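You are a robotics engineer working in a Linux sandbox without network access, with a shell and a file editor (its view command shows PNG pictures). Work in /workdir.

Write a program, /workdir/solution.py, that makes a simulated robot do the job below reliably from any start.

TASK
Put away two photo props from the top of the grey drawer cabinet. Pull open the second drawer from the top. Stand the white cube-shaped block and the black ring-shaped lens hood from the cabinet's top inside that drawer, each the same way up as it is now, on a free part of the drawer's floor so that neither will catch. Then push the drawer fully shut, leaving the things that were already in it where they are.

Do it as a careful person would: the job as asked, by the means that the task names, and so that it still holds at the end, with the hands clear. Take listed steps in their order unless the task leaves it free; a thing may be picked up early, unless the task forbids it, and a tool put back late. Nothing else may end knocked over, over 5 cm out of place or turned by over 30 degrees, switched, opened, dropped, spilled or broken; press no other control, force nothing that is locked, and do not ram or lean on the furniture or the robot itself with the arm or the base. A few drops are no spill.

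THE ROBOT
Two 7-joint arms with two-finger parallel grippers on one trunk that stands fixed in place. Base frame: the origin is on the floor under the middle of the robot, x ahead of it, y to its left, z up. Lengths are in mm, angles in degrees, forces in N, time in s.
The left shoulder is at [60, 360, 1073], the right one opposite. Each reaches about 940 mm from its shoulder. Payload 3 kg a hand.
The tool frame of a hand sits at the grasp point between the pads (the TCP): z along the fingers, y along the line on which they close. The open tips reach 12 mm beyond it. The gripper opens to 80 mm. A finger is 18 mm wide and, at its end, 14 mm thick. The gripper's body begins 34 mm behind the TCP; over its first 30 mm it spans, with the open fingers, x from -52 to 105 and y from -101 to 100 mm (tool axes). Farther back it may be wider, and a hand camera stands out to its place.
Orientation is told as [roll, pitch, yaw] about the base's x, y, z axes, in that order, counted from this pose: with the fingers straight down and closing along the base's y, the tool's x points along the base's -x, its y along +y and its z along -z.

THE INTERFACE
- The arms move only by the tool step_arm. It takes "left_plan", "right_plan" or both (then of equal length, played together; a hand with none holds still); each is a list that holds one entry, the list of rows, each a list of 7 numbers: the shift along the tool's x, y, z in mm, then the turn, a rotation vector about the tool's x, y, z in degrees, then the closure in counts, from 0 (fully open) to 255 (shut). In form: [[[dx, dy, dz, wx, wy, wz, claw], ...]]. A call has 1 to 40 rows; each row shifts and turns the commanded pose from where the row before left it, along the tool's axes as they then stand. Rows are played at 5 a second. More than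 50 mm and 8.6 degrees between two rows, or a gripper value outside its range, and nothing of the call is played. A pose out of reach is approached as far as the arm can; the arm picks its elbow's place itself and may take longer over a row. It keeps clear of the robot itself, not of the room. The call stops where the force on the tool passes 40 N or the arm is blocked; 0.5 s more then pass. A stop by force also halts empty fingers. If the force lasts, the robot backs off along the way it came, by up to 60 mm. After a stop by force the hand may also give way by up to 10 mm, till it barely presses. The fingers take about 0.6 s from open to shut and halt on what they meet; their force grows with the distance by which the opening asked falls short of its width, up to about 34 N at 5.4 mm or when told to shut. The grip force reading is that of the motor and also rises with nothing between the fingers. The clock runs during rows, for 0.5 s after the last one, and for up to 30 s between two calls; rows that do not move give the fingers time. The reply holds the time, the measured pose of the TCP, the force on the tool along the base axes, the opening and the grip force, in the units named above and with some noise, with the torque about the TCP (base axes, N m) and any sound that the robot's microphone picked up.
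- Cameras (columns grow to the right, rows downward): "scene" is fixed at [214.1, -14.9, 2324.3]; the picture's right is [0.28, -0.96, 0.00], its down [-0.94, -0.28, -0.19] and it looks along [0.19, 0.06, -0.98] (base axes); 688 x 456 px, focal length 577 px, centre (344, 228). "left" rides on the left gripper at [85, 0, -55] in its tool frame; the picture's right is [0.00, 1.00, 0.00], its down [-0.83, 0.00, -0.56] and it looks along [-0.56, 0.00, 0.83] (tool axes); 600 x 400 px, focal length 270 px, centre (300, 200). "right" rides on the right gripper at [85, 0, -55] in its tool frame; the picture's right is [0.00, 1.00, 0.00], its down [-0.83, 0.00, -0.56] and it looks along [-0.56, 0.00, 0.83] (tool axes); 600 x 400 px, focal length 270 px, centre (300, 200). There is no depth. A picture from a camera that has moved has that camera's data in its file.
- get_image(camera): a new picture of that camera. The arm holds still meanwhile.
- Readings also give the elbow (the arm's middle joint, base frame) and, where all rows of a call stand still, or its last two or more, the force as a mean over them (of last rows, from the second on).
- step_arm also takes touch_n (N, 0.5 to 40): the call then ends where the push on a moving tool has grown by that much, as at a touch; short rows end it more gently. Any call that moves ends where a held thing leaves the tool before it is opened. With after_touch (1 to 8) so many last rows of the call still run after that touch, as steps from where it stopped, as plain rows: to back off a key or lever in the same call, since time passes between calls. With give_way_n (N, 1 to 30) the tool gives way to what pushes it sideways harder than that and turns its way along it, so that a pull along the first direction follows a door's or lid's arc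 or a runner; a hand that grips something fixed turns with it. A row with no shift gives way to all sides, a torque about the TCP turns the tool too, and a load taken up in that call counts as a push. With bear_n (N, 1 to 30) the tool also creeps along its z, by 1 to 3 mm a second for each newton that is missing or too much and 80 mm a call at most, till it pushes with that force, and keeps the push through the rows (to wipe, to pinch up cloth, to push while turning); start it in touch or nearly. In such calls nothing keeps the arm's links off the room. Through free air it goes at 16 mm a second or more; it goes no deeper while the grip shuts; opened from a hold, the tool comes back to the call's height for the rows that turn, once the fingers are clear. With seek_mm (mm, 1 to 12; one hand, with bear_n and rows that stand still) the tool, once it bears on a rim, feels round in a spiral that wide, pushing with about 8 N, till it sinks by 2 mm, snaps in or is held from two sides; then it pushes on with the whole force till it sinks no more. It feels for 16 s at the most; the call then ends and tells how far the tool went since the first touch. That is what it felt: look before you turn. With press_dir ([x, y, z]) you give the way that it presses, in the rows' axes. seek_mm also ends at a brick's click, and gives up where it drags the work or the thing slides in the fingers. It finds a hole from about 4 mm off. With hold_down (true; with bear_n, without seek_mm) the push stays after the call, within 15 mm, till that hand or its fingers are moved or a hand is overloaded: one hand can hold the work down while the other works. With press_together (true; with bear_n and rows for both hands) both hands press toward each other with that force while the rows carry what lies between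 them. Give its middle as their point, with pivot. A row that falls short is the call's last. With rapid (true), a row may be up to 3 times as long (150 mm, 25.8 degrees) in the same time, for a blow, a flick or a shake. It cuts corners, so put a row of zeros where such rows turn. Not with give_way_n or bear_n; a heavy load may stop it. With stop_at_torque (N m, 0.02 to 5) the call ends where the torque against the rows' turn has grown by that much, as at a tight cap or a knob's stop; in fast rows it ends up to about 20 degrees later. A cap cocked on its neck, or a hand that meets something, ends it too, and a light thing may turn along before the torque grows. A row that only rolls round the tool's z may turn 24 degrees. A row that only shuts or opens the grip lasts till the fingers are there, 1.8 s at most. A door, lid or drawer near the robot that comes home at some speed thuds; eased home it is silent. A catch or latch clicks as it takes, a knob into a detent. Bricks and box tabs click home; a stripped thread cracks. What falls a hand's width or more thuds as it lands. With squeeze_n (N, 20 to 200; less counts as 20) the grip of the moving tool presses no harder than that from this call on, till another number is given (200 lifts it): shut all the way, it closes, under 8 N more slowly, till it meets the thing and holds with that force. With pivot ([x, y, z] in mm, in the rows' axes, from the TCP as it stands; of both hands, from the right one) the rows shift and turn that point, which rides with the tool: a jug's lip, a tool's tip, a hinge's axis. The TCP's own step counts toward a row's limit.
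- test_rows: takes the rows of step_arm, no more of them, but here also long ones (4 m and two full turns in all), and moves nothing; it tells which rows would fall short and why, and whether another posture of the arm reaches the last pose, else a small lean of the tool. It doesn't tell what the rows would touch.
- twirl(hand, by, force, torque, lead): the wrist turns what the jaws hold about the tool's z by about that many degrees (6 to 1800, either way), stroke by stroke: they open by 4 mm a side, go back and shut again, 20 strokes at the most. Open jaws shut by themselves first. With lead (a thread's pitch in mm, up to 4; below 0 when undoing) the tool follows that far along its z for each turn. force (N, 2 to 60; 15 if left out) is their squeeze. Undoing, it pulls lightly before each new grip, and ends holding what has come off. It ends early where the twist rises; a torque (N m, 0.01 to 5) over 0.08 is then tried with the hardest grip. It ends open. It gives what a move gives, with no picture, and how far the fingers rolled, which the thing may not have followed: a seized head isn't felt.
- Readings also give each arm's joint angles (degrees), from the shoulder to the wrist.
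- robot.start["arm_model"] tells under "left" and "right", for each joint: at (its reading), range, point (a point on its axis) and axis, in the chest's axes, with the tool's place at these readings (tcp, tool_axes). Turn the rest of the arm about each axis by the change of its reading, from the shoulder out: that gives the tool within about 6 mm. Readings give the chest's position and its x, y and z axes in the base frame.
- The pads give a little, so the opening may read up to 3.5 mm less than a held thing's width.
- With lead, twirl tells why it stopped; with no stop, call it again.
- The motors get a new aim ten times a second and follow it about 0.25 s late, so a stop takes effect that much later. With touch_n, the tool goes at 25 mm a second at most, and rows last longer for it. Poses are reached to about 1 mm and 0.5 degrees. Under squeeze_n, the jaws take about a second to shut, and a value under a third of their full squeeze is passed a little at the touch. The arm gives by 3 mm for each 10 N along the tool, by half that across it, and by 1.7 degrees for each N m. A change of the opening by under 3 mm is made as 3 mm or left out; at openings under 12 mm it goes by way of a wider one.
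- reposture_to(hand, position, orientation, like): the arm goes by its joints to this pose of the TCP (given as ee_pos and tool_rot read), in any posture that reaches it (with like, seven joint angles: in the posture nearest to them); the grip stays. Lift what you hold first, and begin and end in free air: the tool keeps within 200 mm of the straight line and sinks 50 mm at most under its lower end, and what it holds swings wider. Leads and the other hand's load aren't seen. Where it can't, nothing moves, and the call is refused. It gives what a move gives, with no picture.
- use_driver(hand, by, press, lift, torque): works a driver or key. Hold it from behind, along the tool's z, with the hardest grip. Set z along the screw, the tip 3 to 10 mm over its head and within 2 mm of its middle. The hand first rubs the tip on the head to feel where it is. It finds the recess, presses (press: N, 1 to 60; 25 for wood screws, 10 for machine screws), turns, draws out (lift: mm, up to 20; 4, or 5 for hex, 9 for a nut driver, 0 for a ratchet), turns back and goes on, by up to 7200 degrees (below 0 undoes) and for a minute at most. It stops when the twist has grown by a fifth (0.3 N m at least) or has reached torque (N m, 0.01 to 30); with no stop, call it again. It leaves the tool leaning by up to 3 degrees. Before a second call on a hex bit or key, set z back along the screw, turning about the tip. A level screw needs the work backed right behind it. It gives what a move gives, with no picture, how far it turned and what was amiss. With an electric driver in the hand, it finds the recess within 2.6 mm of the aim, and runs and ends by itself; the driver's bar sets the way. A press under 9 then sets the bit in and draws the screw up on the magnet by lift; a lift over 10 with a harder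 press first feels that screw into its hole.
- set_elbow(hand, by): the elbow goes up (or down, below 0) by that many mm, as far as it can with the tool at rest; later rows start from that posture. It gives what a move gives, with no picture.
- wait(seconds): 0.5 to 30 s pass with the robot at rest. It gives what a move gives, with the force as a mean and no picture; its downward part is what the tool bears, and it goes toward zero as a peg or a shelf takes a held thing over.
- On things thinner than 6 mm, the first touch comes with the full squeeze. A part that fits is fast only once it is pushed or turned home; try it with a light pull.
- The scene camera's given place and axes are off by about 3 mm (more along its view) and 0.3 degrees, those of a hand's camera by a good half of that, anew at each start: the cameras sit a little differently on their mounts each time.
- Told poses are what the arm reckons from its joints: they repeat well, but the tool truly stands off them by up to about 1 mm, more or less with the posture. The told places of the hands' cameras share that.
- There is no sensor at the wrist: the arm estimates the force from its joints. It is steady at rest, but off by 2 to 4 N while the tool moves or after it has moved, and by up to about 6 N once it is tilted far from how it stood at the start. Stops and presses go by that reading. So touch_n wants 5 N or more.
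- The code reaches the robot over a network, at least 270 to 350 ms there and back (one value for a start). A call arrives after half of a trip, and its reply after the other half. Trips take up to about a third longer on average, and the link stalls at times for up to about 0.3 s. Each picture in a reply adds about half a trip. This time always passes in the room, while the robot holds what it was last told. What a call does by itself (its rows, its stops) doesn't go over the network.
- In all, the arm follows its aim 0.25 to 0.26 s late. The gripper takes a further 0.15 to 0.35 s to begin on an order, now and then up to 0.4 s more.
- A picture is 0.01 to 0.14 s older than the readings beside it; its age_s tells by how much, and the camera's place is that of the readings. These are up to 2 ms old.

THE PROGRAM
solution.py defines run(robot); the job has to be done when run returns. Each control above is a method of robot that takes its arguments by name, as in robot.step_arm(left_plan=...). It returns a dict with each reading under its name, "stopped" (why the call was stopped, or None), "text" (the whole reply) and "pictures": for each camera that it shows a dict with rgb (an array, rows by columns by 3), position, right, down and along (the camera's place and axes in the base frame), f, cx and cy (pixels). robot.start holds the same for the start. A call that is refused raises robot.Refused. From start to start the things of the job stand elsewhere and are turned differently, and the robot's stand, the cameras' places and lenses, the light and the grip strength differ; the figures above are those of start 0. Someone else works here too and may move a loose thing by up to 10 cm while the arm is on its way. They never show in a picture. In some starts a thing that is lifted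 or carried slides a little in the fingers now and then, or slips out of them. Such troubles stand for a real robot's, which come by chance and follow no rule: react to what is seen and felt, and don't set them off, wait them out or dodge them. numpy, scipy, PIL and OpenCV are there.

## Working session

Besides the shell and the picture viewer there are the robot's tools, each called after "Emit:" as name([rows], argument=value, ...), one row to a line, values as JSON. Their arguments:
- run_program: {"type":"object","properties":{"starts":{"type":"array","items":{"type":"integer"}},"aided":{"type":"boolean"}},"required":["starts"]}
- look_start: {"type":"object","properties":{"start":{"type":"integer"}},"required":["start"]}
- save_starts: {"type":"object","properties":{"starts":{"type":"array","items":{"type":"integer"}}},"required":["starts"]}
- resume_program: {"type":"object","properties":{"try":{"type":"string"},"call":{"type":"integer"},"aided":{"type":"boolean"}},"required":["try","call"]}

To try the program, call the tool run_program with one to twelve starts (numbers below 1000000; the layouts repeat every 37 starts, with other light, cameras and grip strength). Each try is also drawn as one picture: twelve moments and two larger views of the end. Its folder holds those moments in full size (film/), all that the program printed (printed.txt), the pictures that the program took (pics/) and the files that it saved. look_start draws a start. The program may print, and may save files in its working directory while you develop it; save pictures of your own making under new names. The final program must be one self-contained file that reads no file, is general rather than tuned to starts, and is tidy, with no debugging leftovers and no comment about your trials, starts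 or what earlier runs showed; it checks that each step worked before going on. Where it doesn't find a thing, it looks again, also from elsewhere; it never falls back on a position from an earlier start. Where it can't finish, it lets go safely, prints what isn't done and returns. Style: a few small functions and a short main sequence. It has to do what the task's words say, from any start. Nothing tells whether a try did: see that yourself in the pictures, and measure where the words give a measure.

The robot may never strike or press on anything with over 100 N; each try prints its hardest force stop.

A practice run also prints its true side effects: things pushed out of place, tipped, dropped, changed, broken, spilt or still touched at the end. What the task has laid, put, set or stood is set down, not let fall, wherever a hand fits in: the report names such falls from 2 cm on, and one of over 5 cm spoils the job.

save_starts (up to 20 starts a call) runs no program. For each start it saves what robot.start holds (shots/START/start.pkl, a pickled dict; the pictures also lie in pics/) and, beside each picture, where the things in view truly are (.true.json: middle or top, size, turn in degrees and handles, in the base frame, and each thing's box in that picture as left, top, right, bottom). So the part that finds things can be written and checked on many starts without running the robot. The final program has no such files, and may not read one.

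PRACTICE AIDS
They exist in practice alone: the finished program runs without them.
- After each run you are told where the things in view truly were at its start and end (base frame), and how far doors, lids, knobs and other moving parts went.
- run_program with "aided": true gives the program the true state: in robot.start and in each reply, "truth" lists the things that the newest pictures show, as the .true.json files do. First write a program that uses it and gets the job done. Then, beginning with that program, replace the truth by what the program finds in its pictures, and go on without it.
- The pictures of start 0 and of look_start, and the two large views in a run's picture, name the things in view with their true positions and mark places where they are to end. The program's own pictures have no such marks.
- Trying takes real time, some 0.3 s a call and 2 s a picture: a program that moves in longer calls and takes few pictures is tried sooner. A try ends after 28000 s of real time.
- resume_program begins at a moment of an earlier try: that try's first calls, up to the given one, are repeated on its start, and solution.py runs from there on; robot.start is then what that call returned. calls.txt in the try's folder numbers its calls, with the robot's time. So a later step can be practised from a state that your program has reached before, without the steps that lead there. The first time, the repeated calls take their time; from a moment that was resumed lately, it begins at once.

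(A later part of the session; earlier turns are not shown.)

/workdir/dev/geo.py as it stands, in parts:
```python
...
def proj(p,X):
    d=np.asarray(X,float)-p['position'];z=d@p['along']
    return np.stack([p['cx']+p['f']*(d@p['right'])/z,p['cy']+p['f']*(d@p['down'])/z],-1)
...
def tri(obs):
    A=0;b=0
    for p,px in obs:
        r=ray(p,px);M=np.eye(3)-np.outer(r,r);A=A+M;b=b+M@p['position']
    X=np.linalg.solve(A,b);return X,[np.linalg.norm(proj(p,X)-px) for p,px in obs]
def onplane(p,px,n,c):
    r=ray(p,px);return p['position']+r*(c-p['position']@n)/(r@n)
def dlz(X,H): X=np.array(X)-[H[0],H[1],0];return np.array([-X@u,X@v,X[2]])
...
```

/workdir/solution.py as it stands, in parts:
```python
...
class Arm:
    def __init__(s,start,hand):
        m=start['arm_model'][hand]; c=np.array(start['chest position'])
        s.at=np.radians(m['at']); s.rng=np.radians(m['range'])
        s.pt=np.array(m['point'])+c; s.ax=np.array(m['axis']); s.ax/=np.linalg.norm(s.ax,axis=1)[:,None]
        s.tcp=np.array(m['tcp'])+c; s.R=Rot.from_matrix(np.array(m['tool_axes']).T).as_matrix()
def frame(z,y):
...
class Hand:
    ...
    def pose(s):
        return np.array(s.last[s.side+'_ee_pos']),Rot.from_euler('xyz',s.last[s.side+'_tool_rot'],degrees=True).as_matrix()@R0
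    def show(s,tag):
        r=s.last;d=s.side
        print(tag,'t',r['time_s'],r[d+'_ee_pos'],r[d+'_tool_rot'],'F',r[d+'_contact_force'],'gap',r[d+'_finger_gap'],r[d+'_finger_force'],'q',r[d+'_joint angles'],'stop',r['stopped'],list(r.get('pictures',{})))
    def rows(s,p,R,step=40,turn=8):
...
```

View /workdir/dev/o.png

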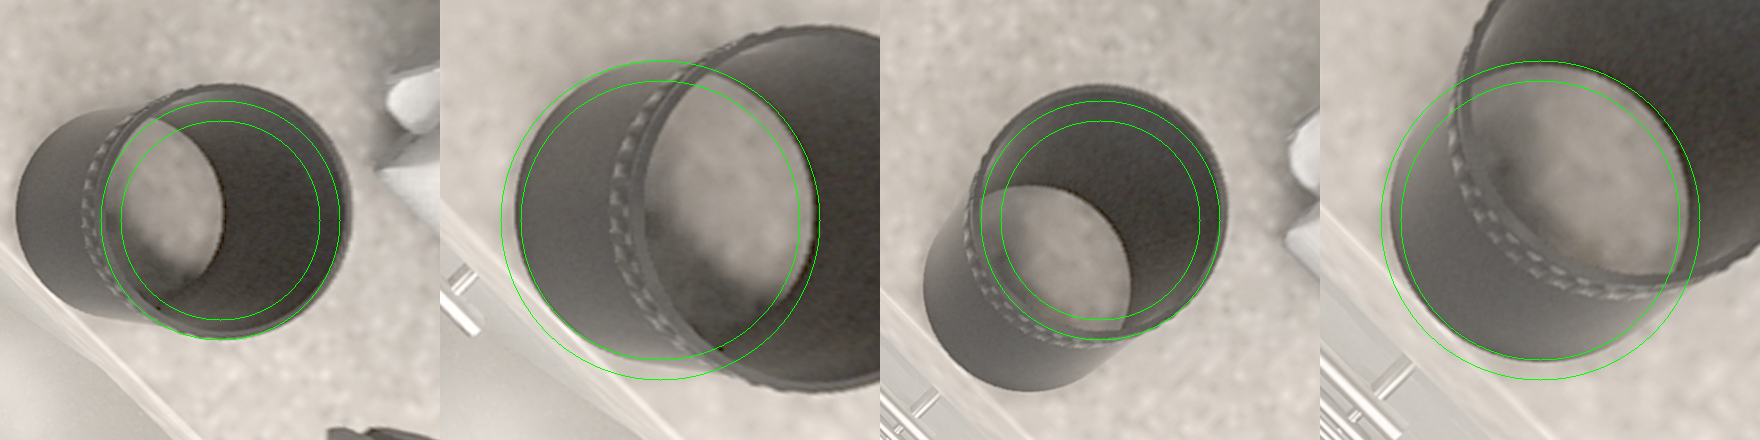

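```bash
cd /workdir
cat > dev/t7.py <<'E'
import sys;sys.path.insert(0,'dev')
from geo import *
from scipy.spatial.transform import Rotation as Rot
a=load('shots/0/pics/000_scene.png');b=load('shots/0/pics/000_right.png')
X,e=tri([(a,np.array((573,210.))),(b,np.array((75,186.)))]);print('table corner',X,dlz(X,(641,76)),e, dlz(onplane(a,(688,140),Z,X[2]),(641,76)),dlz(onplane(a,(688,400),Z,X[2]),(641,76)))
for n in ('a0','a1','a3','a8','a10'):
    d=pickle.load(open(f'runs/003_start7/{n}.pkl','rb'));r=d['read'];p=d['pic']
    R=Rot.from_euler('xyz',r['left_tool_rot'],degrees=True).as_matrix()@np.diag([-1,1,-1])
    print(R.T@(p['position']-r['left_ee_pos']),R.T@p['along']*100)
E
python3 dev/t7.py
cat > dev/prog.py <<'E'
"""Put the white block and the lens hood away in the cabinet's second drawer.

All places are in the cabinet's frame, which is found from its handles: the origin is on
the floor under the middle of the shut handles, x runs into the cabinet, y to the left.
"""
from collections import namedtuple
from itertools import product

import cv2
import numpy as np
from scipy import ndimage
from scipy.spatial.transform import Rotation

Prop = namedtuple("Prop", "name round foot head height grip_height")
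BLOCK = Prop("white block", False, 35, 35, 70, 50)
HOOD = Prop("lens hood", True, 38, 31.5, 42, 30)

TOP, FLOOR = 870, 593                     # heights of the cabinet's top and the drawer's floor
BARS = (761, 625, 490, 355)               # heights of the handles, from the top down
BAR = BARS[1]
TOP_AREA = (15, 580, -290, 290)           # x from, x to, y from, y to
LOW, TALL = 52, 190                       # heights allowed for things that are only seen from above
TRUNK_FRONT = 163                         # base x of the edge of the robot's own mounting plate
CELL = 2.5                                # grain of the maps
OPEN, ASTRIDE, SHUT = 0, 150, 255         # closures: wide, loosely round a handle, gripping


class Trouble(Exception):
    """A step did not go as planned."""


# ---------------------------------------------------------------- geometry

def flat(position, heading=0.0):
    """An upright frame."""
    frame = np.eye(4)
    frame[:3, :3] = Rotation.from_euler("z", heading, degrees=True).as_matrix()
    frame[:3, 3] = position
    return frame


def pitched(angle):
    frame = np.eye(4)
    frame[:3, :3] = Rotation.from_euler("y", -angle, degrees=True).as_matrix()
    return frame


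def tool(position, heading=0.0, tilt=0.0):
    """A tool pose with the fingers down, swung by tilt toward the heading; the camera is behind."""
    return flat(position, heading) @ pitched(tilt) @ np.diag([-1.0, 1, -1, 1])


def shifted(pose, x=0.0, y=0.0, z=0.0):
    return flat((x, y, z)) @ pose


def carried(poses, points):
    """The points, given in the poses' own axes, for one pose or a stack of them."""
    return points @ np.swapaxes(poses[..., :3, :3], -1, -2) + poses[..., None, :3, 3]


def grid(*axes):
    return np.array(list(product(*axes)), float)


def line(start, end, step=40.0, long_way=False):
    """Poses from start (left out) to end, each at most one row from the last."""
    turn = Rotation.from_matrix(end[:3, :3] @ start[:3, :3].T).as_rotvec()
    if long_way:
        turn *= 1 - 2 * np.pi / np.linalg.norm(turn)
    shift = end[:3, 3] - start[:3, 3]
    count = int(max(np.linalg.norm(shift) / step, np.degrees(np.linalg.norm(turn)) / 8)) + 1
    share = np.arange(1, count + 1)[:, None] / count
    poses = np.tile(np.eye(4), (count, 1, 1))
    poses[:, :3, :3] = Rotation.from_rotvec(share * turn).as_matrix() @ start[:3, :3]
    poses[:, :3, 3] = start[:3, 3] + share * shift
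    return poses


def balls(xs, ys, zs, radius):
    return grid(xs, ys, zs, [radius])


# The open hand as balls (x, y, z, radius) in tool axes: fingers, body, sensor box, camera, wrist.
HAND = np.vstack([
    balls((-4, 4), (-47, 47), (5, -6), 8), balls((0,), (-56, 56), (-24,), 12),
    balls((-11, 11), np.linspace(-92, 92, 11), (-44, -70, -97), 11),
    balls((-44,), (-10, 10), (-51, -70), 9), balls((92,), (0,), (-60,), 19),
    balls((45, 65), (0,), (-78,), 10), balls((0,), (-70, 70), (-128,), 22),
    balls((0,), (0,), (-140, -175, -210, -250), 47)])


def outline(prop, count=24):
    """Points round the prop's side, for a half width of one."""
    angle = np.arange(count) * 2 * np.pi / count
    ring = np.c_[np.cos(angle), np.sin(angle), np.zeros(count)]
    return ring if prop.round else ring / np.abs(ring).max(1, keepdims=True)


def hull(prop):
    """Points on the rims of the prop's foot and head."""
    return np.vstack([outline(prop) * prop.foot, outline(prop) * prop.head + (0, 0, prop.height)])


# ---------------------------------------------------------------- the room

class Room:
    """What the arms must keep clear of: the furniture as boxes, loose things as mapped patches."""

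    def __init__(self):
        self.frame = np.eye(4)
        self.pulled = 0.0
        self.things = {TOP: [Patch(TOP_AREA, None, TOP, TALL)], FLOOR: []}

    def boxes(self):
        fixed = [(35, 600, -298, 298, 0, TOP), (5, 600, -300, 300, 838, TOP),
                 (595, 2000, -2000, 2000, 0, 3000),                     # wall
                 (172, 600, 392, 2000, 0, 3000),                        # shelves
                 (-2000, -150, -2000, -380, 0, 800)]                    # table
        fixed += [(-6, 35, -102, 102, z - 6, z + 6) for z in BARS if z != BAR]
        drawer = [(-6, 35, -102, 102, BAR - 6, BAR + 6), (35, 69, -297, 297, 561, 696),
                  (69, 540, -272, 272, 561, FLOOR),
                  (69, 540, -272, -255, 561, 690), (69, 540, 255, 272, 561, 690)]
        return np.vstack([fixed, np.array(drawer) - (self.pulled, self.pulled, 0, 0, 0, 0)])

    def drawer_area(self):
        return 75 - self.pulled, 30, -248, 248

    def clearance(self, points, radii=0.0, standing_on=None):
        """The least gap for each set of balls; the surface that they stand on does not count."""
        points = points.astype(np.float32)
        gap = np.full(points.shape[:-1], 200.0, np.float32)
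        for box in self.boxes().astype(np.float32):
            if standing_on is None or box[5] > standing_on:
                out = np.maximum(np.maximum(box[::2] - points, points - box[1::2]), 0)
                gap = np.minimum(gap, np.sqrt(np.einsum("...i,...i", out, out)))
        for patch in sum(self.things.values(), []):
            gap = np.minimum(gap, patch.distance(points))
        return (gap - radii).min(-1)


class Patch:
    """Things of one height on a surface: the cells of an area that they cover (None for all)."""

    def __init__(self, area, covered, level, height):
        self.corner = np.array([area[0], area[2]])
        self.bottom, self.top = level, level + height
        covered = np.ones(cells(area, level).shape[:2], bool) if covered is None else covered
        self.map = ndimage.distance_transform_edt(~covered) * CELL if covered.any() else covered + 1e3

    def distance(self, points):
        index = np.rint((points[..., :2] - self.corner) / CELL).astype(int)
        inside = np.clip(index, 0, np.array(self.map.shape) - 1)
        across = np.hypot(self.map[inside[..., 0], inside[..., 1]],
                          np.linalg.norm(index - inside, axis=-1) * CELL)
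        up = np.maximum(np.maximum(points[..., 2] - self.top, self.bottom - points[..., 2]), 0)
        return np.hypot(across, up)


def cells(area, level):
    x, y = np.meshgrid(np.arange(area[0], area[1], CELL), np.arange(area[2], area[3], CELL), indexing="ij")
    return np.stack([x, y, np.full_like(x, level)], -1)


# ---------------------------------------------------------------- the arms

class Arm:
    """One arm: its readings, a model of its joints, and checked moves."""

    def __init__(self, robot, side, room):
        self.robot, self.side, self.room = robot, side, room
        self.reply, self.closure = robot.start, OPEN
        model, chest = robot.start["arm_model"][side], np.array(robot.start["chest position"])
        self.zero, self.limits = np.radians(model["at"]), np.radians(model["range"])
        self.pivots, self.axes = np.array(model["point"]) + chest, np.array(model["axis"])
        self.tcp = flat(model["tcp"] + chest)
        self.tcp[:3, :3] = Rotation.from_matrix(np.transpose(model["tool_axes"])).as_matrix()
        self.brightest = None

    def read(self, name):
        return np.array(self.reply[f"{self.side}_{name}"])

    def pose(self):
        pose = tool(self.read("ee_pos"))
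        pose[:3, :3] = Rotation.from_euler("xyz", self.read("tool_rot"), degrees=True).as_matrix() @ pose[:3, :3]
        return np.linalg.inv(self.room.frame) @ pose

    def joints(self):
        return np.radians(self.read("joint angles"))

    def shoulder(self):
        return carried(np.linalg.inv(self.room.frame), self.pivots[:1])[0]

    def chain(self, joints):
        """The tool's pose, and a point and the direction of each joint's axis."""
        frame, pivots, axes = np.linalg.inv(self.room.frame), [], []
        for pivot, axis, angle in zip(self.pivots, self.axes, joints - self.zero):
            pivots.append(frame[:3, :3] @ pivot + frame[:3, 3])
            axes.append(frame[:3, :3] @ axis)
            frame[:3, :3] = frame[:3, :3] @ cv2.Rodrigues(axis * angle)[0]
            frame[:3, 3] = pivots[-1] - frame[:3, :3] @ pivot
        return frame @ self.tcp, np.array(pivots), np.array(axes)

    def follow(self, joints, path):
        """The joint angles at the path's end and the links' least clearance; None if out of reach."""
        links, inward = [], -1 if self.side == "left" else 1
        for goal in path:
            for _ in range(12):
                pose, pivots, axes = self.chain(joints)
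                error = np.r_[(goal[:3, 3] - pose[:3, 3]) / 300,
                              cv2.Rodrigues(goal[:3, :3] @ pose[:3, :3].T)[0].ravel()]
                if np.linalg.norm(error) < 0.004:
                    break
                jacobian = np.vstack([np.cross(axes, pose[:3, 3] - pivots).T / 300, axes.T])
                joints = joints + jacobian.T @ np.linalg.solve(jacobian @ jacobian.T + 0.002 * np.eye(6), error)
            else:
                return None
            spare = np.minimum(joints - self.limits[:, 0], self.limits[:, 1] - joints)
            if spare.min() < np.radians(3) or joints[3] < np.radians(36):
                return None
            forearm = np.linspace(pivots[3], pivots[4], 8)
            links.append(np.vstack([forearm, forearm[5:] + inward * 70 * axes[5],
                                    pivots[3] + 60 * axes[3], pivots[3] - 60 * axes[3]]))
        return joints, self.room.clearance(np.vstack(links), 58)

    def route(self, joints, start, end, margin=10.0, load=None, step=40.0):
        """A clear path and the joint angles at its end: straight, or over what lies between."""
        ends = [(start, end)] if load is None else []
        for rise in (0, 25, 50, 80, 130, 220):
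            height = max(start[2, 3], end[2, 3]) + rise
            ends.append((shifted(start, z=height - start[2, 3]), shifted(end, z=height - end[2, 3])))
        turned = np.trace(start[:3, :3].T @ end[:3, :3]) < 2
        for long_way in (False, True)[:1 + turned]:
            for above_start, above_end in ends:
                path = np.vstack([line(start, above_start, step), line(above_start, above_end, step, long_way),
                                  line(above_end, end, step)])
                path = path[np.abs(np.diff(np.vstack([start[None], path]), axis=0)).max((1, 2)) > 1e-6]
                if len(path) == 0:
                    return end[None], joints
                fine = np.vstack([line(a, b, 12) for a, b in zip([start, *path], path)])
                gaps = self.room.clearance(carried(fine, HAND[:, :3]), HAND[:, 3])
                if load is not None:
                    gaps = np.minimum(gaps, self.room.clearance(carried(fine, load)))
                if gaps.min() < min(margin, gaps[0] - 1, gaps[-1] - 1):
                    continue
                reached = self.follow(joints, path)
                if reached is None:
                    break
                if reached[1] > 10:
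                    return path, reached[0]
        return None

    def rows(self, path):
        steps = np.linalg.inv(np.vstack([self.pose()[None], path[:-1]])) @ path
        turns = Rotation.from_matrix(steps[:, :3, :3]).as_rotvec(degrees=True)
        return [[*shift, *turn, self.closure] for shift, turn in zip(steps[:, :3, 3].tolist(), turns.tolist())]

    def can_play(self, path):
        """Whether the robot itself finds these poses in reach and clear of its own body."""
        reply = self.robot.test_rows(**{f"{self.side}_plan": [self.rows(np.array(path))]})
        return f"{self.side} hand would fall short" not in reply

    def play(self, path, **options):
        """Runs through the poses; tells whether it got through without a stop."""
        for first in range(0, len(path), 40):
            rows = self.rows(path[first:first + 40])
            self.reply = self.robot.step_arm(**{f"{self.side}_plan": [rows]}, **options)
            if self.reply["stopped"]:
                return False
        return True

    def move(self, path, **options):
        if not self.play(path, **options):
            raise Trouble(self.reply["stopped"])
        if np.linalg.norm(self.pose()[:3, 3] - path[-1][:3, 3]) > (15 if "give_way_n" in options else 6):
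            raise Trouble(f"the {self.side} arm fell short")

    def slide(self, end, step=25.0, **options):
        self.move(line(self.pose(), end, step), **options)

    def go(self, end):
        found = self.route(self.joints(), self.pose(), end)
        if found is None:
            raise Trouble(f"no clear way for the {self.side} arm")
        self.move(found[0])

    def grip(self, closure):
        """Sets the fingers and returns their gap."""
        self.closure = closure
        self.play(np.array([self.pose()] * 2))
        return float(self.read("finger_gap"))

    def look(self):
        self.reply = self.robot.get_image(camera=self.side)
        picture = self.reply["pictures"][self.side]
        if self.closure == OPEN:
            grey = picture["rgb"].mean(2)
            self.brightest = grey if self.brightest is None else np.maximum(self.brightest, grey)
        return View(picture, self.room.frame, True, camera_offset(self.brightest, picture))

    def look_from(self, eye, target, heading=0.0):
        """Aims the part of the picture that the fingers leave free at the target."""
        ahead = (np.array(target) - eye) @ flat((0, 0, 0), heading)[:3, :3]
        pose = tool(eye, heading, np.degrees(np.arctan2(ahead[0], -ahead[2])) - 22)
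        self.go(pose @ flat((-85, 0, 55)))
        return self.look()


# ---------------------------------------------------------------- seeing

class View:
    """A picture as log brightness of its weakest colour, which can be read at points in the room."""

    def __init__(self, picture, frame, fingers, offset=0.0):
        axes = np.array([picture["right"], picture["down"], picture["along"]]) @ frame[:3, :3]
        self.eye = (picture["position"] - frame[:3, 3]) @ frame[:3, :3] + offset * axes[0]
        lens = np.array([[picture["f"], 0, picture["cx"] - 0.5], [0, picture["f"], picture["cy"] - 0.5], [0, 0, 1]])
        self.matrix = (lens @ axes).T.astype(np.float32)
        self.image = np.log(cv2.GaussianBlur(picture["rgb"].min(2).astype(np.float32), (0, 0), 0.7) + 8)
        if fingers:
            row, column = np.indices(self.image.shape)
            side = np.abs(column - picture["cx"])
            self.image[(row > 260) & (side > 84) & (side < row * 1.15 - 140)] = np.nan

    def at(self, points):
        """Brightness at the points; NaN where the picture does not show them."""
        ray = (points - self.eye).astype(np.float32) @ self.matrix
        pixel = ray[..., :2] / np.maximum(ray[..., 2:], 1e-3)
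        values = cv2.remap(self.image, pixel.reshape(len(points), -1, 2), None, cv2.INTER_LINEAR,
                           borderMode=cv2.BORDER_CONSTANT, borderValue=np.nan)
        return values.reshape(points.shape[:-1])

    def contrast(self, poses, inner, outer):
        """For each pose and edge (a row of points), how much brighter its inner side is."""
        step = self.at(carried(poses, inner.reshape(-1, 3))) - self.at(carried(poses, outer.reshape(-1, 3)))
        return step.reshape(len(poses), *inner.shape[:2]).mean(-1)


def camera_offset(brightest, picture):
    """How far the camera sits to the right of its mount, from where it sees the two dark pads."""
    if brightest is None:
        return 0.0
    middle, centres = int(picture["cx"]), []
    for columns in (np.arange(middle - 175, middle - 80), np.arange(middle + 80, middle + 175)):
        window = cv2.GaussianBlur(brightest[255:360, columns], (0, 0), 1.5)
        dark = window < (np.percentile(window, 8) + np.percentile(window, 60)) / 2
        labels, _ = ndimage.label(ndimage.binary_opening(dark, iterations=4))
        pad = labels == 1 + np.bincount(labels.ravel(), minlength=2)[1:].argmax()
        centres.append(columns[np.nonzero(pad)[1]].mean() + 0.5 if pad.any() else np.nan)
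    offset = (picture["cx"] - np.mean(centres)) * 92 / picture["f"]
    return offset if abs(offset) < 6 else 0.0


def bar_match(heights):
    """A score for the edges of bright handles at these heights."""
    def match(view, poses, blur):
        inner, outer = [], []
        for z, side in product(heights, (-1, 1)):
            for ys in np.linspace(-95, 95, 12).reshape(4, 3):
                inner.append(grid([0], ys, [z]))
                outer.append(grid([side * (11 + blur)], ys, [z]))
            for reach in (blur, 2 * blur):
                inner.append(grid((-2, 0, 2), [side * (101 - reach)], [z]))
                outer.append(grid((-2, 0, 2), [side * (101 + reach)], [z]))
        step = view.contrast(poses, np.array(inner), np.array(outer))
        return step / (np.abs(step) + 0.3), np.ones_like(step)
    return match


def prop_match(prop):
    """A score for those edges of the prop's foot and head that the camera can see."""
    count = 12 if prop.round else 4
    angle = (np.arange(count)[:, None] + np.linspace(-0.4, 0.4, 3 if prop.round else 9)) * 2 * np.pi / count
    ring = np.stack([np.cos(angle), np.sin(angle), 0 * angle], -1)
    normals = ring[:, ring.shape[1] // 2] + (0, 0, (prop.foot - prop.head) / prop.height)
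    if not prop.round:
        ring /= np.abs(ring).max(-1, keepdims=True)

    def match(view, poses, blur):
        inner, outer = (np.vstack([ring * (prop.foot + by), ring * (prop.head + by) + (0, 0, prop.height)])
                        for by in (-blur, blur))
        step = view.contrast(poses, inner, outer)
        eye = np.einsum("ni,nij->nj", view.eye - poses[:, :3, 3], poses[:, :3, :3])
        facing = eye @ normals.T > prop.foot
        if prop.round:
            return -step / (np.abs(step) + 0.3), np.hstack([facing, ~facing])
        return np.abs(step) / (np.abs(step) + 0.1), np.hstack([facing * 0.5, 1 - facing * 0.5])
    return match


def scores(match, views, places, blur):
    """How well the views bear out each place (x, y, z, heading), at most one."""
    result = []
    for part in np.array_split(places, len(places) // 4000 + 1):
        poses = np.tile(np.eye(4), (len(part), 1, 1))
        poses[:, :3, :3] = Rotation.from_euler("z", part[:, 3:], degrees=True).as_matrix()
        poses[:, :3, 3] = part[:, :3]
        total = seen = possible = 0
        for view in views:
            value, weight = match(view, poses, blur)
            total = total + np.nansum(value * weight, 1)
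            seen = seen + (weight * np.isfinite(value)).sum(1)
            possible = possible + weight.sum(1)
        result.append(total / np.maximum(seen, 0.6 * possible))
    return np.concatenate(result)


def search(match, views, places, turning):
    """The best of the places, refined, and its score."""
    rough, found = scores(match, views, places, 5.0), []
    for _ in range(6):
        place = places[rough.argmax()]
        rough[np.linalg.norm(places[:, :2] - place[:2], axis=1) < 25] = -1
        for step, blur in ((3, 4.0), (1.5, 2.5), (0.7, 2.0), (0.3, 1.5)):
            steps = np.arange(-2, 3) * step
            nearby = place + grid(steps, steps, [0], steps * turning if turning else [0])
            place = nearby[scores(match, views, nearby, blur).argmax()]
        found.append((scores(match, views, place[None], 3.0)[0], place))
    return max(found, key=lambda item: item[0])


def find_prop(prop, views, area, level):
    """The prop's place (x, y, z, heading) in the area, or None."""
    places = grid(np.arange(area[0] + 15, area[1] - 15, 6), np.arange(area[2] + 15, area[3] - 15, 6),
                  [level], [0] if prop.round else np.arange(0, 90, 10))
    score, place = search(prop_match(prop), views, places, 0 if prop.round else 1)
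    return place if score > 0.5 else None


def map_things(views, area, level):
    """Which cells of a surface are covered by something dark, and which by anything."""
    points = cells(area, level)
    dark = covered = np.ones(points.shape[:2], bool)
    for view in views:
        image = view.at(points)
        hidden = np.isnan(image)
        image[hidden] = np.nanmedian(image)
        coarse = ndimage.median_filter(image[::6, ::6], 17, mode="reflect")
        image -= cv2.resize(coarse, image.shape[::-1])
        black = ndimage.binary_fill_holes(ndimage.binary_closing(image < -0.45, iterations=2))
        light = ndimage.binary_opening(cv2.GaussianBlur(image, (0, 0), 2) > 0.2, iterations=3)
        dark = dark & (ndimage.binary_fill_holes(image < -0.75) | hidden)
        covered = covered & (black | hidden | (light & (level == TOP)))
    return ndimage.binary_opening(dark, iterations=6), covered


def footprint(prop, place, area, margin=0.0):
    """The cells of the area that the prop stands on."""
    own = (cells(area, place[2]) - place[:3]) @ flat((0, 0, 0), place[3])[:3, :3]
    return np.linalg.norm(own, 2 if prop.round else np.inf, axis=-1) < prop.foot + margin


def find_cabinet(robot, left, right, room):
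    """Sets the room's frame from the four handles: roughly from afar, then from in front of them."""
    views = [View(picture, room.frame, name != "scene") for name, picture in robot.start["pictures"].items()]
    places = np.vstack([np.c_[carried(flat((650, 100, 0), heading), grid(np.arange(-300, 300, 6), np.arange(-300, 300, 25), [0])),
                              np.full(2400, heading)] for heading in range(0, 91, 5)])
    score, place = search(bar_match(BARS), views, places, 0.6)
    for heading in (0, 35, -20):
        if score > 0.2:
            break
        right.slide(tool((480, -150, 1200), heading))
        score, place = search(bar_match(BARS), [right.look()], places, 0.6)
    else:
        raise Trouble("the cabinet's handles were not found")
    room.frame = flat(place[:3], place[3])
    park(right)
    place = find_bars(left, BARS, 0.0)
    room.frame = room.frame @ flat(place[:3], place[3])


def find_bars(arm, heights, pulled):
    """The place of these handles, looked for about so far out."""
    places = grid(np.arange(-60, 60, 4) - pulled, np.arange(-30, 31, 10), [0], (-3, 0, 3))
    for aside in (0, 80, -60):
        view = arm.look_from((-min(pulled + 170, 330), aside, 960), (-pulled, aside, BAR))
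        score, place = search(bar_match(heights), [view], places, 0.4)
        if score > 0.25:
            return place
    raise Trouble("the drawer's handle was not found")


def survey(arm, level, shift=0.0):
    """Two views of the drawer's floor or the cabinet's top."""
    if level == FLOOR:
        return [arm.look_from((-200, y + shift, 1020), (-150, y, FLOOR)) for y in (-60, 140)]
    return [arm.look_from((-70, y + shift, 1290), (230, y, TOP)) for y in (150, -30)]


def note_things(room, views, level, known, wanted):
    """Maps a surface. The known props get their own heights; the wanted one is left out."""
    area = TOP_AREA if level == TOP else room.drawer_area()
    dark, covered = map_things(views, area, level)
    patches = []
    for prop, place in known.items():
        if place is not None and place[2] == level:
            own = footprint(prop, place, area, 6)
            dark, covered = dark & ~own, covered & ~own
            if prop is not wanted:
                patches.append(Patch(area, footprint(prop, place, area), level, prop.height))
    patches.append(Patch(area, covered, level, LOW))
    if level == TOP:
        patches.append(Patch(area, ndimage.binary_dilation(dark, iterations=4), level, TALL))
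    room.things[level] = patches


# ---------------------------------------------------------------- planning

Plan = namedtuple("Plan", "merit arm hold place spot")


def hold_of(prop, tilt):
    """The tool's pose in the prop's frame; a tilted hand takes the block nearer its edge."""
    return tool((0 if prop.round else -0.38 * tilt, 0, prop.grip_height + 0.06 * abs(tilt)), 0, tilt)


def hover_over(grasp):
    return shifted(grasp, z=65)


def hand_gaps(room, poses, rises):
    points = np.concatenate([carried(poses, HAND[:, :3]) + (0, 0, rise) for rise in rises], -2)
    return room.clearance(points, np.tile(HAND[:, 3], len(rises)))


def best_pick(arm, prop, place, hold):
    """The best way round to take the prop with this hold: merit, place, joint angles."""
    headings = np.arange(0, 360, 15) if prop.round else place[3] + np.arange(0, 360, 90)
    grasps = np.array([flat(place[:3], heading) @ hold for heading in headings])
    options = []
    for heading, grasp, gap in zip(headings, grasps, hand_gaps(arm.room, grasps, (0, 30, 65))):
        if gap < 4 or np.linalg.norm((grasp @ flat((0, 0, -207)))[:3, 3] - arm.shoulder()) > 810:
            continue
        there = arm.route(arm.joints(), arm.pose(), hover_over(grasp), step=50)
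        down = there and arm.follow(there[1], line(hover_over(grasp), grasp))
        if down and down[1] > 10:
            twist = abs(np.degrees(down[0][6] - arm.limits[6].mean()))
            merit = min(gap, 20) + 0.3 * min(down[1], 40) + 0.3 * min(np.degrees(down[0][3]), 55) - 0.02 * twist
            options.append((merit, np.r_[place[:3], heading], down[0]))
    return max(options, key=lambda option: option[0], default=None)


def drawer_spots(room, prop, other):
    """Places on the drawer's floor and their merits; room is left for the other prop."""
    area = room.drawer_area()
    points = grid(np.arange(area[0] + 30, -40, 6), np.arange(area[2] + 30, area[3] - 30, 10), [FLOOR])
    points = points[room.clearance(points[:, None] + outline(HOOD) * prop.foot * np.linspace(0, 1, 24)[:, None] ** 0,
                                   standing_on=FLOOR) > 5]
    points = points[room.clearance(points[:, None], standing_on=FLOOR) > prop.foot]
    spots = np.array([(*point, heading) for point in points for heading in range(-180, 180, 30)]).reshape(-1, 4)
    frames = np.array([flat(spot[:3], spot[3]) for spot in spots]).reshape(-1, 4, 4)
    gaps = room.clearance(carried(frames, hull(prop)), standing_on=FLOOR)
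    later = points[points[:, 0] < -66]
    if other and len(later):
        own = room.clearance(later[:, None] + hull(other), standing_on=FLOOR)
        apart = np.abs((later - frames[:, None, :3, 3]) @ frames[:, :3, :3])
        if not prop.round:
            apart = np.maximum(apart - prop.foot, 0)
        apart = np.linalg.norm(apart, axis=-1) - other.foot - prop.round * prop.foot
        gaps = np.minimum(gaps, np.minimum(apart, own).max(1))
    return spots[gaps > 6], np.minimum(gaps[gaps > 6], 30)


def nearer_spots(arm, prop, place):
    """Free places on the top from which this arm can take the prop from straight above."""
    points = grid(np.arange(80, 500, 25), np.arange(-220, 221, 25), [TOP])
    away = np.linalg.norm(points[:, :2] - place[:2], axis=1)
    near = np.linalg.norm(points[:, :2] - arm.shoulder()[:2], axis=1) < 770
    gaps = arm.room.clearance(points[:, None], standing_on=TOP) - prop.foot * (1 if prop.round else 1.42)
    keep = near & (gaps > 20) & (away > 40) & (away < 320)
    merits = 0.4 * np.minimum(gaps, 80) - 0.1 * away - 0.03 * points[:, 0]
    turns = (0, -30, 30)
    spots = np.array([(*point, place[3] + turn) for point in points[keep] for turn in turns]).reshape(-1, 4)
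    return spots, np.repeat(merits[keep], len(turns)) - np.tile(np.abs(turns), keep.sum()) * 0.1


def carry_path(arm, joints, prop, hold, grasp, spot):
    """The way of the loaded hand from just over its grasp to just over the spot, or None."""
    end = flat(spot[:3], spot[3]) @ hold
    load = carried(np.linalg.inv(hold), hull(prop))
    found = arm.route(joints, shifted(grasp, z=20), shifted(end, z=20), 14, load, 25)
    return found[0] if found and arm.follow(found[1], end[None]) else None


def best_spot(arm, prop, hold, pick, spots, merits):
    """The best of the spots that the hand can reach with this hold: merit, spot."""
    if len(spots) == 0:
        return None
    ends = np.array([flat(spot[:3], spot[3]) @ hold for spot in spots])
    gaps = hand_gaps(arm.room, ends, (0,))
    for rise in range(25, 300, 25):
        gaps[gaps > 4] = np.minimum(gaps[gaps > 4], hand_gaps(arm.room, ends[gaps > 4], (rise,)))
    merits = np.where(gaps > 4, 2 * merits + np.minimum(gaps, 15), -np.inf)
    grasp = flat(pick[1][:3], pick[1][3]) @ hold
    for _ in range(12):
        best = merits.argmax()
        if np.isinf(merits[best]):
            break
        if carry_path(arm, pick[2], prop, hold, grasp, spots[best]) is not None:
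            return merits[best], spots[best]
        merits[(spots[:, 3] == spots[best, 3]) & (np.linalg.norm(spots[:, :2] - spots[best, :2], axis=1) < 60)] = -np.inf
    return None


def plan_move(left, right, prop, place, other):
    """Straight into the drawer if the hand fits there; else first to a handier place on the top."""
    spots = drawer_spots(left.room, prop, other)
    if len(spots[0]) == 0:
        raise Trouble("there is no free place in the drawer")
    for arm, direct in ((left, True), (left, False), (right, False)):
        plans = []
        for tilt in (0, 10, -10, 20, -20, 30, -30) + (() if direct else (-38, 38, -46)):
            hold = hold_of(prop, tilt)
            pick = best_pick(arm, prop, place, hold)
            found = pick and best_spot(arm, prop, hold, pick, *(spots if direct else nearer_spots(left, prop, pick[1])))
            if found:
                plans.append(Plan(pick[0] + found[0] - 0.25 * abs(tilt), arm, hold, pick[1], found[1]))
        if plans:
            return max(plans, key=lambda plan: plan.merit)
    raise Trouble("it is out of reach")


# ---------------------------------------------------------------- steps

def park(arm):
    rest = (480, -520, 1200) if arm.side == "right" else (380, 330, 1200)
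    arm.go(np.linalg.inv(arm.room.frame) @ tool(rest))


def on_handle(x, dip):
    """The left hand's pose on the handle, the fingers dipping by that angle from the level."""
    return flat((x, 0, BAR)) @ pitched(90 - dip) @ tool((0, 0, 2), -90, 10)


def close_on_handle(arm):
    if not 7 < arm.grip(SHUT) < 16:
        raise Trouble("the fingers missed the handle")


def take_handle(arm, dip):
    grasp = on_handle(-arm.room.pulled, dip)
    arm.go(shifted(grasp @ flat((0, 0, -45)), x=-15, z=130) if arm.room.pulled > 100 else shifted(grasp, x=-130, z=60))
    arm.closure = ASTRIDE
    arm.slide(grasp @ flat((0, 0, -35)))
    arm.slide(grasp, 5, touch_n=9)
    close_on_handle(arm)


def roll_on_handle(arm, angle):
    """Swings the hand round the bar: steeper to clear the robot's body, flatter to clear the cabinet."""
    arm.grip(200)
    bar = flat((arm.pose() @ flat((0, 0, 2)))[:3, 3])
    arm.slide(bar @ pitched(-angle) @ np.linalg.inv(bar) @ arm.pose())
    close_on_handle(arm)


def run_drawer(arm, pulled):
    """Slides the held drawer until it is so far out."""
    start = arm.pose()
    try:
        arm.slide(shifted(start, x=arm.room.pulled - pulled), 14, give_way_n=8)
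    finally:
        arm.room.pulled -= arm.pose()[0, 3] - start[0, 3]
    if not 7 < arm.read("finger_gap") < 16:
        raise Trouble("the handle slipped out of the fingers")


def leave_handle(arm):
    arm.grip(ASTRIDE)
    arm.slide(arm.pose() @ flat((0, 0, -35)))
    arm.slide(shifted(arm.pose(), x=-10, z=130) if arm.room.pulled > 100 else shifted(arm.pose(), x=-90, z=50))
    arm.grip(OPEN)


def open_drawer(arm):
    room = arm.room
    take_handle(arm, 25)
    run_drawer(arm, 110)
    roll_on_handle(arm, 18)
    for pulled in range(400, 250, -10):
        corners = carried(room.frame, grid([35 - pulled], (-297, 297), [0]))
        end = shifted(arm.pose(), x=room.pulled - pulled)
        away = end @ flat((0, 0, -40))
        if corners[:, 0].min() > TRUNK_FRONT + 9 and arm.can_play([end, away, shifted(away, x=-10, z=130)]):
            break
    run_drawer(arm, pulled)
    leave_handle(arm)


def shut_drawer(arm):
    room = arm.room
    room.things[FLOOR] = []
    room.pulled = -find_bars(arm, [BAR], room.pulled)[0]
    take_handle(arm, 43 if room.pulled > 100 else 25)
    if room.pulled > 100:
        run_drawer(arm, 110)
        roll_on_handle(arm, -18)
    run_drawer(arm, min(15, room.pulled))
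    arm.play(line(arm.pose(), shifted(arm.pose(), x=room.pulled + 12), 2), touch_n=12)
    room.pulled = 0.0
    leave_handle(arm)


def pick_up(plan, prop):
    """Looks again from over the prop, takes it, and returns the hold as it came out."""
    arm, place = plan.arm, plan.place
    arm.go(hover_over(flat(place[:3], place[3]) @ plan.hold))
    area = (place[0] - 35, place[0] + 35, place[1] - 35, place[1] + 35)
    seen = find_prop(prop, [arm.look()], area, place[2])
    if seen is None:
        raise Trouble("it is no longer where it was")
    turn = 0 if prop.round else (seen[3] - place[3] + 45) % 90 - 45
    if np.linalg.norm(seen[:2] - place[:2]) > 12 or abs(turn) > 8:
        raise Trouble("it is no longer where it was")
    frame = flat(seen[:3], place[3] + turn)
    grasp = frame @ plan.hold
    arm.slide(shifted(grasp, z=prop.height - prop.grip_height + 22))
    arm.slide(grasp, 5, touch_n=7)
    if not holds(prop, arm.grip(SHUT)):
        raise Trouble("the fingers missed it")
    hold = np.linalg.inv(frame) @ arm.pose()
    hold[1, 3] = 0
    arm.slide(shifted(arm.pose(), z=20), 10)
    return hold


def holds(prop, gap):
    return 2 * prop.head - 8 < gap < 2 * prop.foot + 3


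def set_down(plan, prop, hold):
    """Carries the prop over its spot, lowers it till it touches, and lets go."""
    arm = plan.arm
    path = carry_path(arm, arm.joints(), prop, hold, shifted(arm.pose(), z=-20), plan.spot)
    if path is None:
        raise Trouble("there is no clear way to carry it")
    arm.move(path)
    if not holds(prop, arm.read("finger_gap")):
        raise Trouble("it slipped out of the fingers")
    if arm.play(line(arm.pose(), shifted(path[-1], z=-30), 2), touch_n=7):
        raise Trouble("it did not touch down")
    let_go(arm)


def let_go(arm):
    arm.grip(OPEN)
    arm.slide(shifted(arm.pose(), z=65), 15)


def stow(left, right, prop, stowed):
    """Brings one prop from wherever it stands to the drawer's floor."""
    room = left.room
    other = next((each for each in (BLOCK, HOOD) if each is not prop and each not in stowed), None)
    for attempt in range(8):
        note_things(room, survey(left, FLOOR), FLOOR, stowed, prop)
        views = survey(left, TOP)
        known = {each: find_prop(each, views, TOP_AREA, TOP) for each in (prop, other) if each}
        note_things(room, views, TOP, known, prop)
        if known[prop] is None:
            continue
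        plan = plan_move(left, right, prop, known[prop], other)
        try:
            set_down(plan, prop, pick_up(plan, prop))
        except Trouble as trouble:
            print(f"{prop.name}: {trouble}")
            let_go(plan.arm)
            continue
        if plan.spot[2] == FLOOR:
            stowed[prop] = plan.spot
            return
    raise Trouble("gave up")


def run(robot):
    room = Room()
    left, right = Arm(robot, "left", room), Arm(robot, "right", room)
    find_cabinet(robot, left, right, room)
    open_drawer(left)
    stowed = {}
    for prop in (BLOCK, HOOD):
        stow(left, right, prop, stowed)
    survey(left, FLOOR)
    shut_drawer(left)
    find_bars(left, [BAR], 0)
    park(left)
E
cat > dev/t8.py <<'E'
import sys,time,json,pickle;sys.path.insert(0,'dev')
from prog import *
np.set_printoptions(precision=1,suppress=True,linewidth=200)
places = np.vstack([np.c_[carried(flat((650, 100, 0), heading), grid(np.arange(-300, 300, 6), np.arange(-300, 300, 25), [0])), np.full(2400, heading)] for heading in range(0, 91, 5)])
for s in range(26):
    st=pickle.load(open(f'shots/{s}/start.pkl','rb'))
    T=sum([json.load(open(f'shots/{s}/pics/000_{c}.true.json'))['things'] for c in ['scene','left','right']],[])
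    H=[t for t in T if t['name'].startswith('second')][0]['handles'][0]
    views=[View(p,np.eye(4),n!='scene') for n,p in st['pictures'].items()]
    t=time.time();sc,pl=search(bar_match(BARS),views,places,.6)
    far=places[np.linalg.norm(places[:,:2]-H[:2],axis=1)>150][::3]
    print(s,round(sc,2),pl-[H[0],H[1],0,45],round(time.time()-t,1),'false',round(search(bar_match(BARS),views,far,.6)[0],2))
E
python3 dev/t8.py
```

```text
table corner [ 735.7 -522.   767. ] [-355.9 -489.8  767. ] [np.float64(0.9263855391241322), np.float64(1.4530556483328203)] [-338.3 -888.7  767. ] [-922.5 -476.9  767. ]
0 0.34 [ 1.5 -0.9  0.   0. ] 1.8 false 0.16
1 0.31 [ 4.  -0.4  0.   0.2] 1.8 false 0.17
2 0.39 [ 1.  -3.8  0.   0. ] 1.8 false 0.16
3 0.34 [ 5.  -2.1  0.   0.2] 1.7 false 0.13
4 0.49 [ 1.9 -0.5  0.   0.3] 1.7 false 0.16
5 0.42 [-3.2  0.8  0.   0.2] 1.7 false 0.17
6 0.3 [-0.  -3.6  0.  -0.7] 1.7 false 0.17
7 0.46 [ 0.2 -3.7  0.   0. ] 1.7 false 0.23
8 0.3 [ 0.9 -0.1  0.  -0.4] 1.9 false 0.12
9 0.28 [ 1.6 -0.4  0.   0. ] 1.8 false 0.13
10 0.36 [-1.2 -1.   0.  -0.4] 1.7 false 0.13
11 0.38 [-1.5  0.5  0.   0. ] 1.9 false 0.15
12 0.39 [ 1.9 -2.   0.   0.2] 1.8 false 0.16
13 0.23 [ 5.9  0.3  0.  -0.3] 1.7 false 0.11
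14 0.38 [ 1.6 -4.8  0.  -0.5] 1.9 false 0.19
15 0.2 [-9.7 13.7  0.  -0.1] 2.0 false 0.14
16 0.5 [-0.4 -4.1  0.   0.2] 2.0 false 0.2
17 0.2 [-1.6 -5.   0.   0.2] 1.9 false 0.13
18 0.23 [ 3.6 -4.8  0.  -0.4] 2.1 false 0.15
19 0.4 [ 2.6 -1.3  0.   0.4] 2.0 false 0.14
20 0.15 [ 83.  -77.6   0.    1.9] 2.0 false 0.11
21 0.33 [ 3.1 -3.5  0.   0. ] 2.0 false 0.14
22 0.35 [-7.5  4.8  0.   0. ] 2.2 false 0.15
23 0.38 [ 0.2 -4.   0.  -0.4] 1.9 false 0.16
24 0.26 [1.2 0.4 0.  0.9] 2.0 false 0.12
25 0.2 [-8.9 -6.6  0.   0.3] 1.9 false 0.11Traceback (most recent call last):
  File "/workdir/dev/t7.py", line 8, in <module>
    R=Rot.from_euler('xyz',r['left_tool_rot'],degrees=True).as_matrix()@np.diag([-1,1,-1])
                           ~^^^^^^^^^^^^^^^^^
KeyError: 'left_tool_rot'
```

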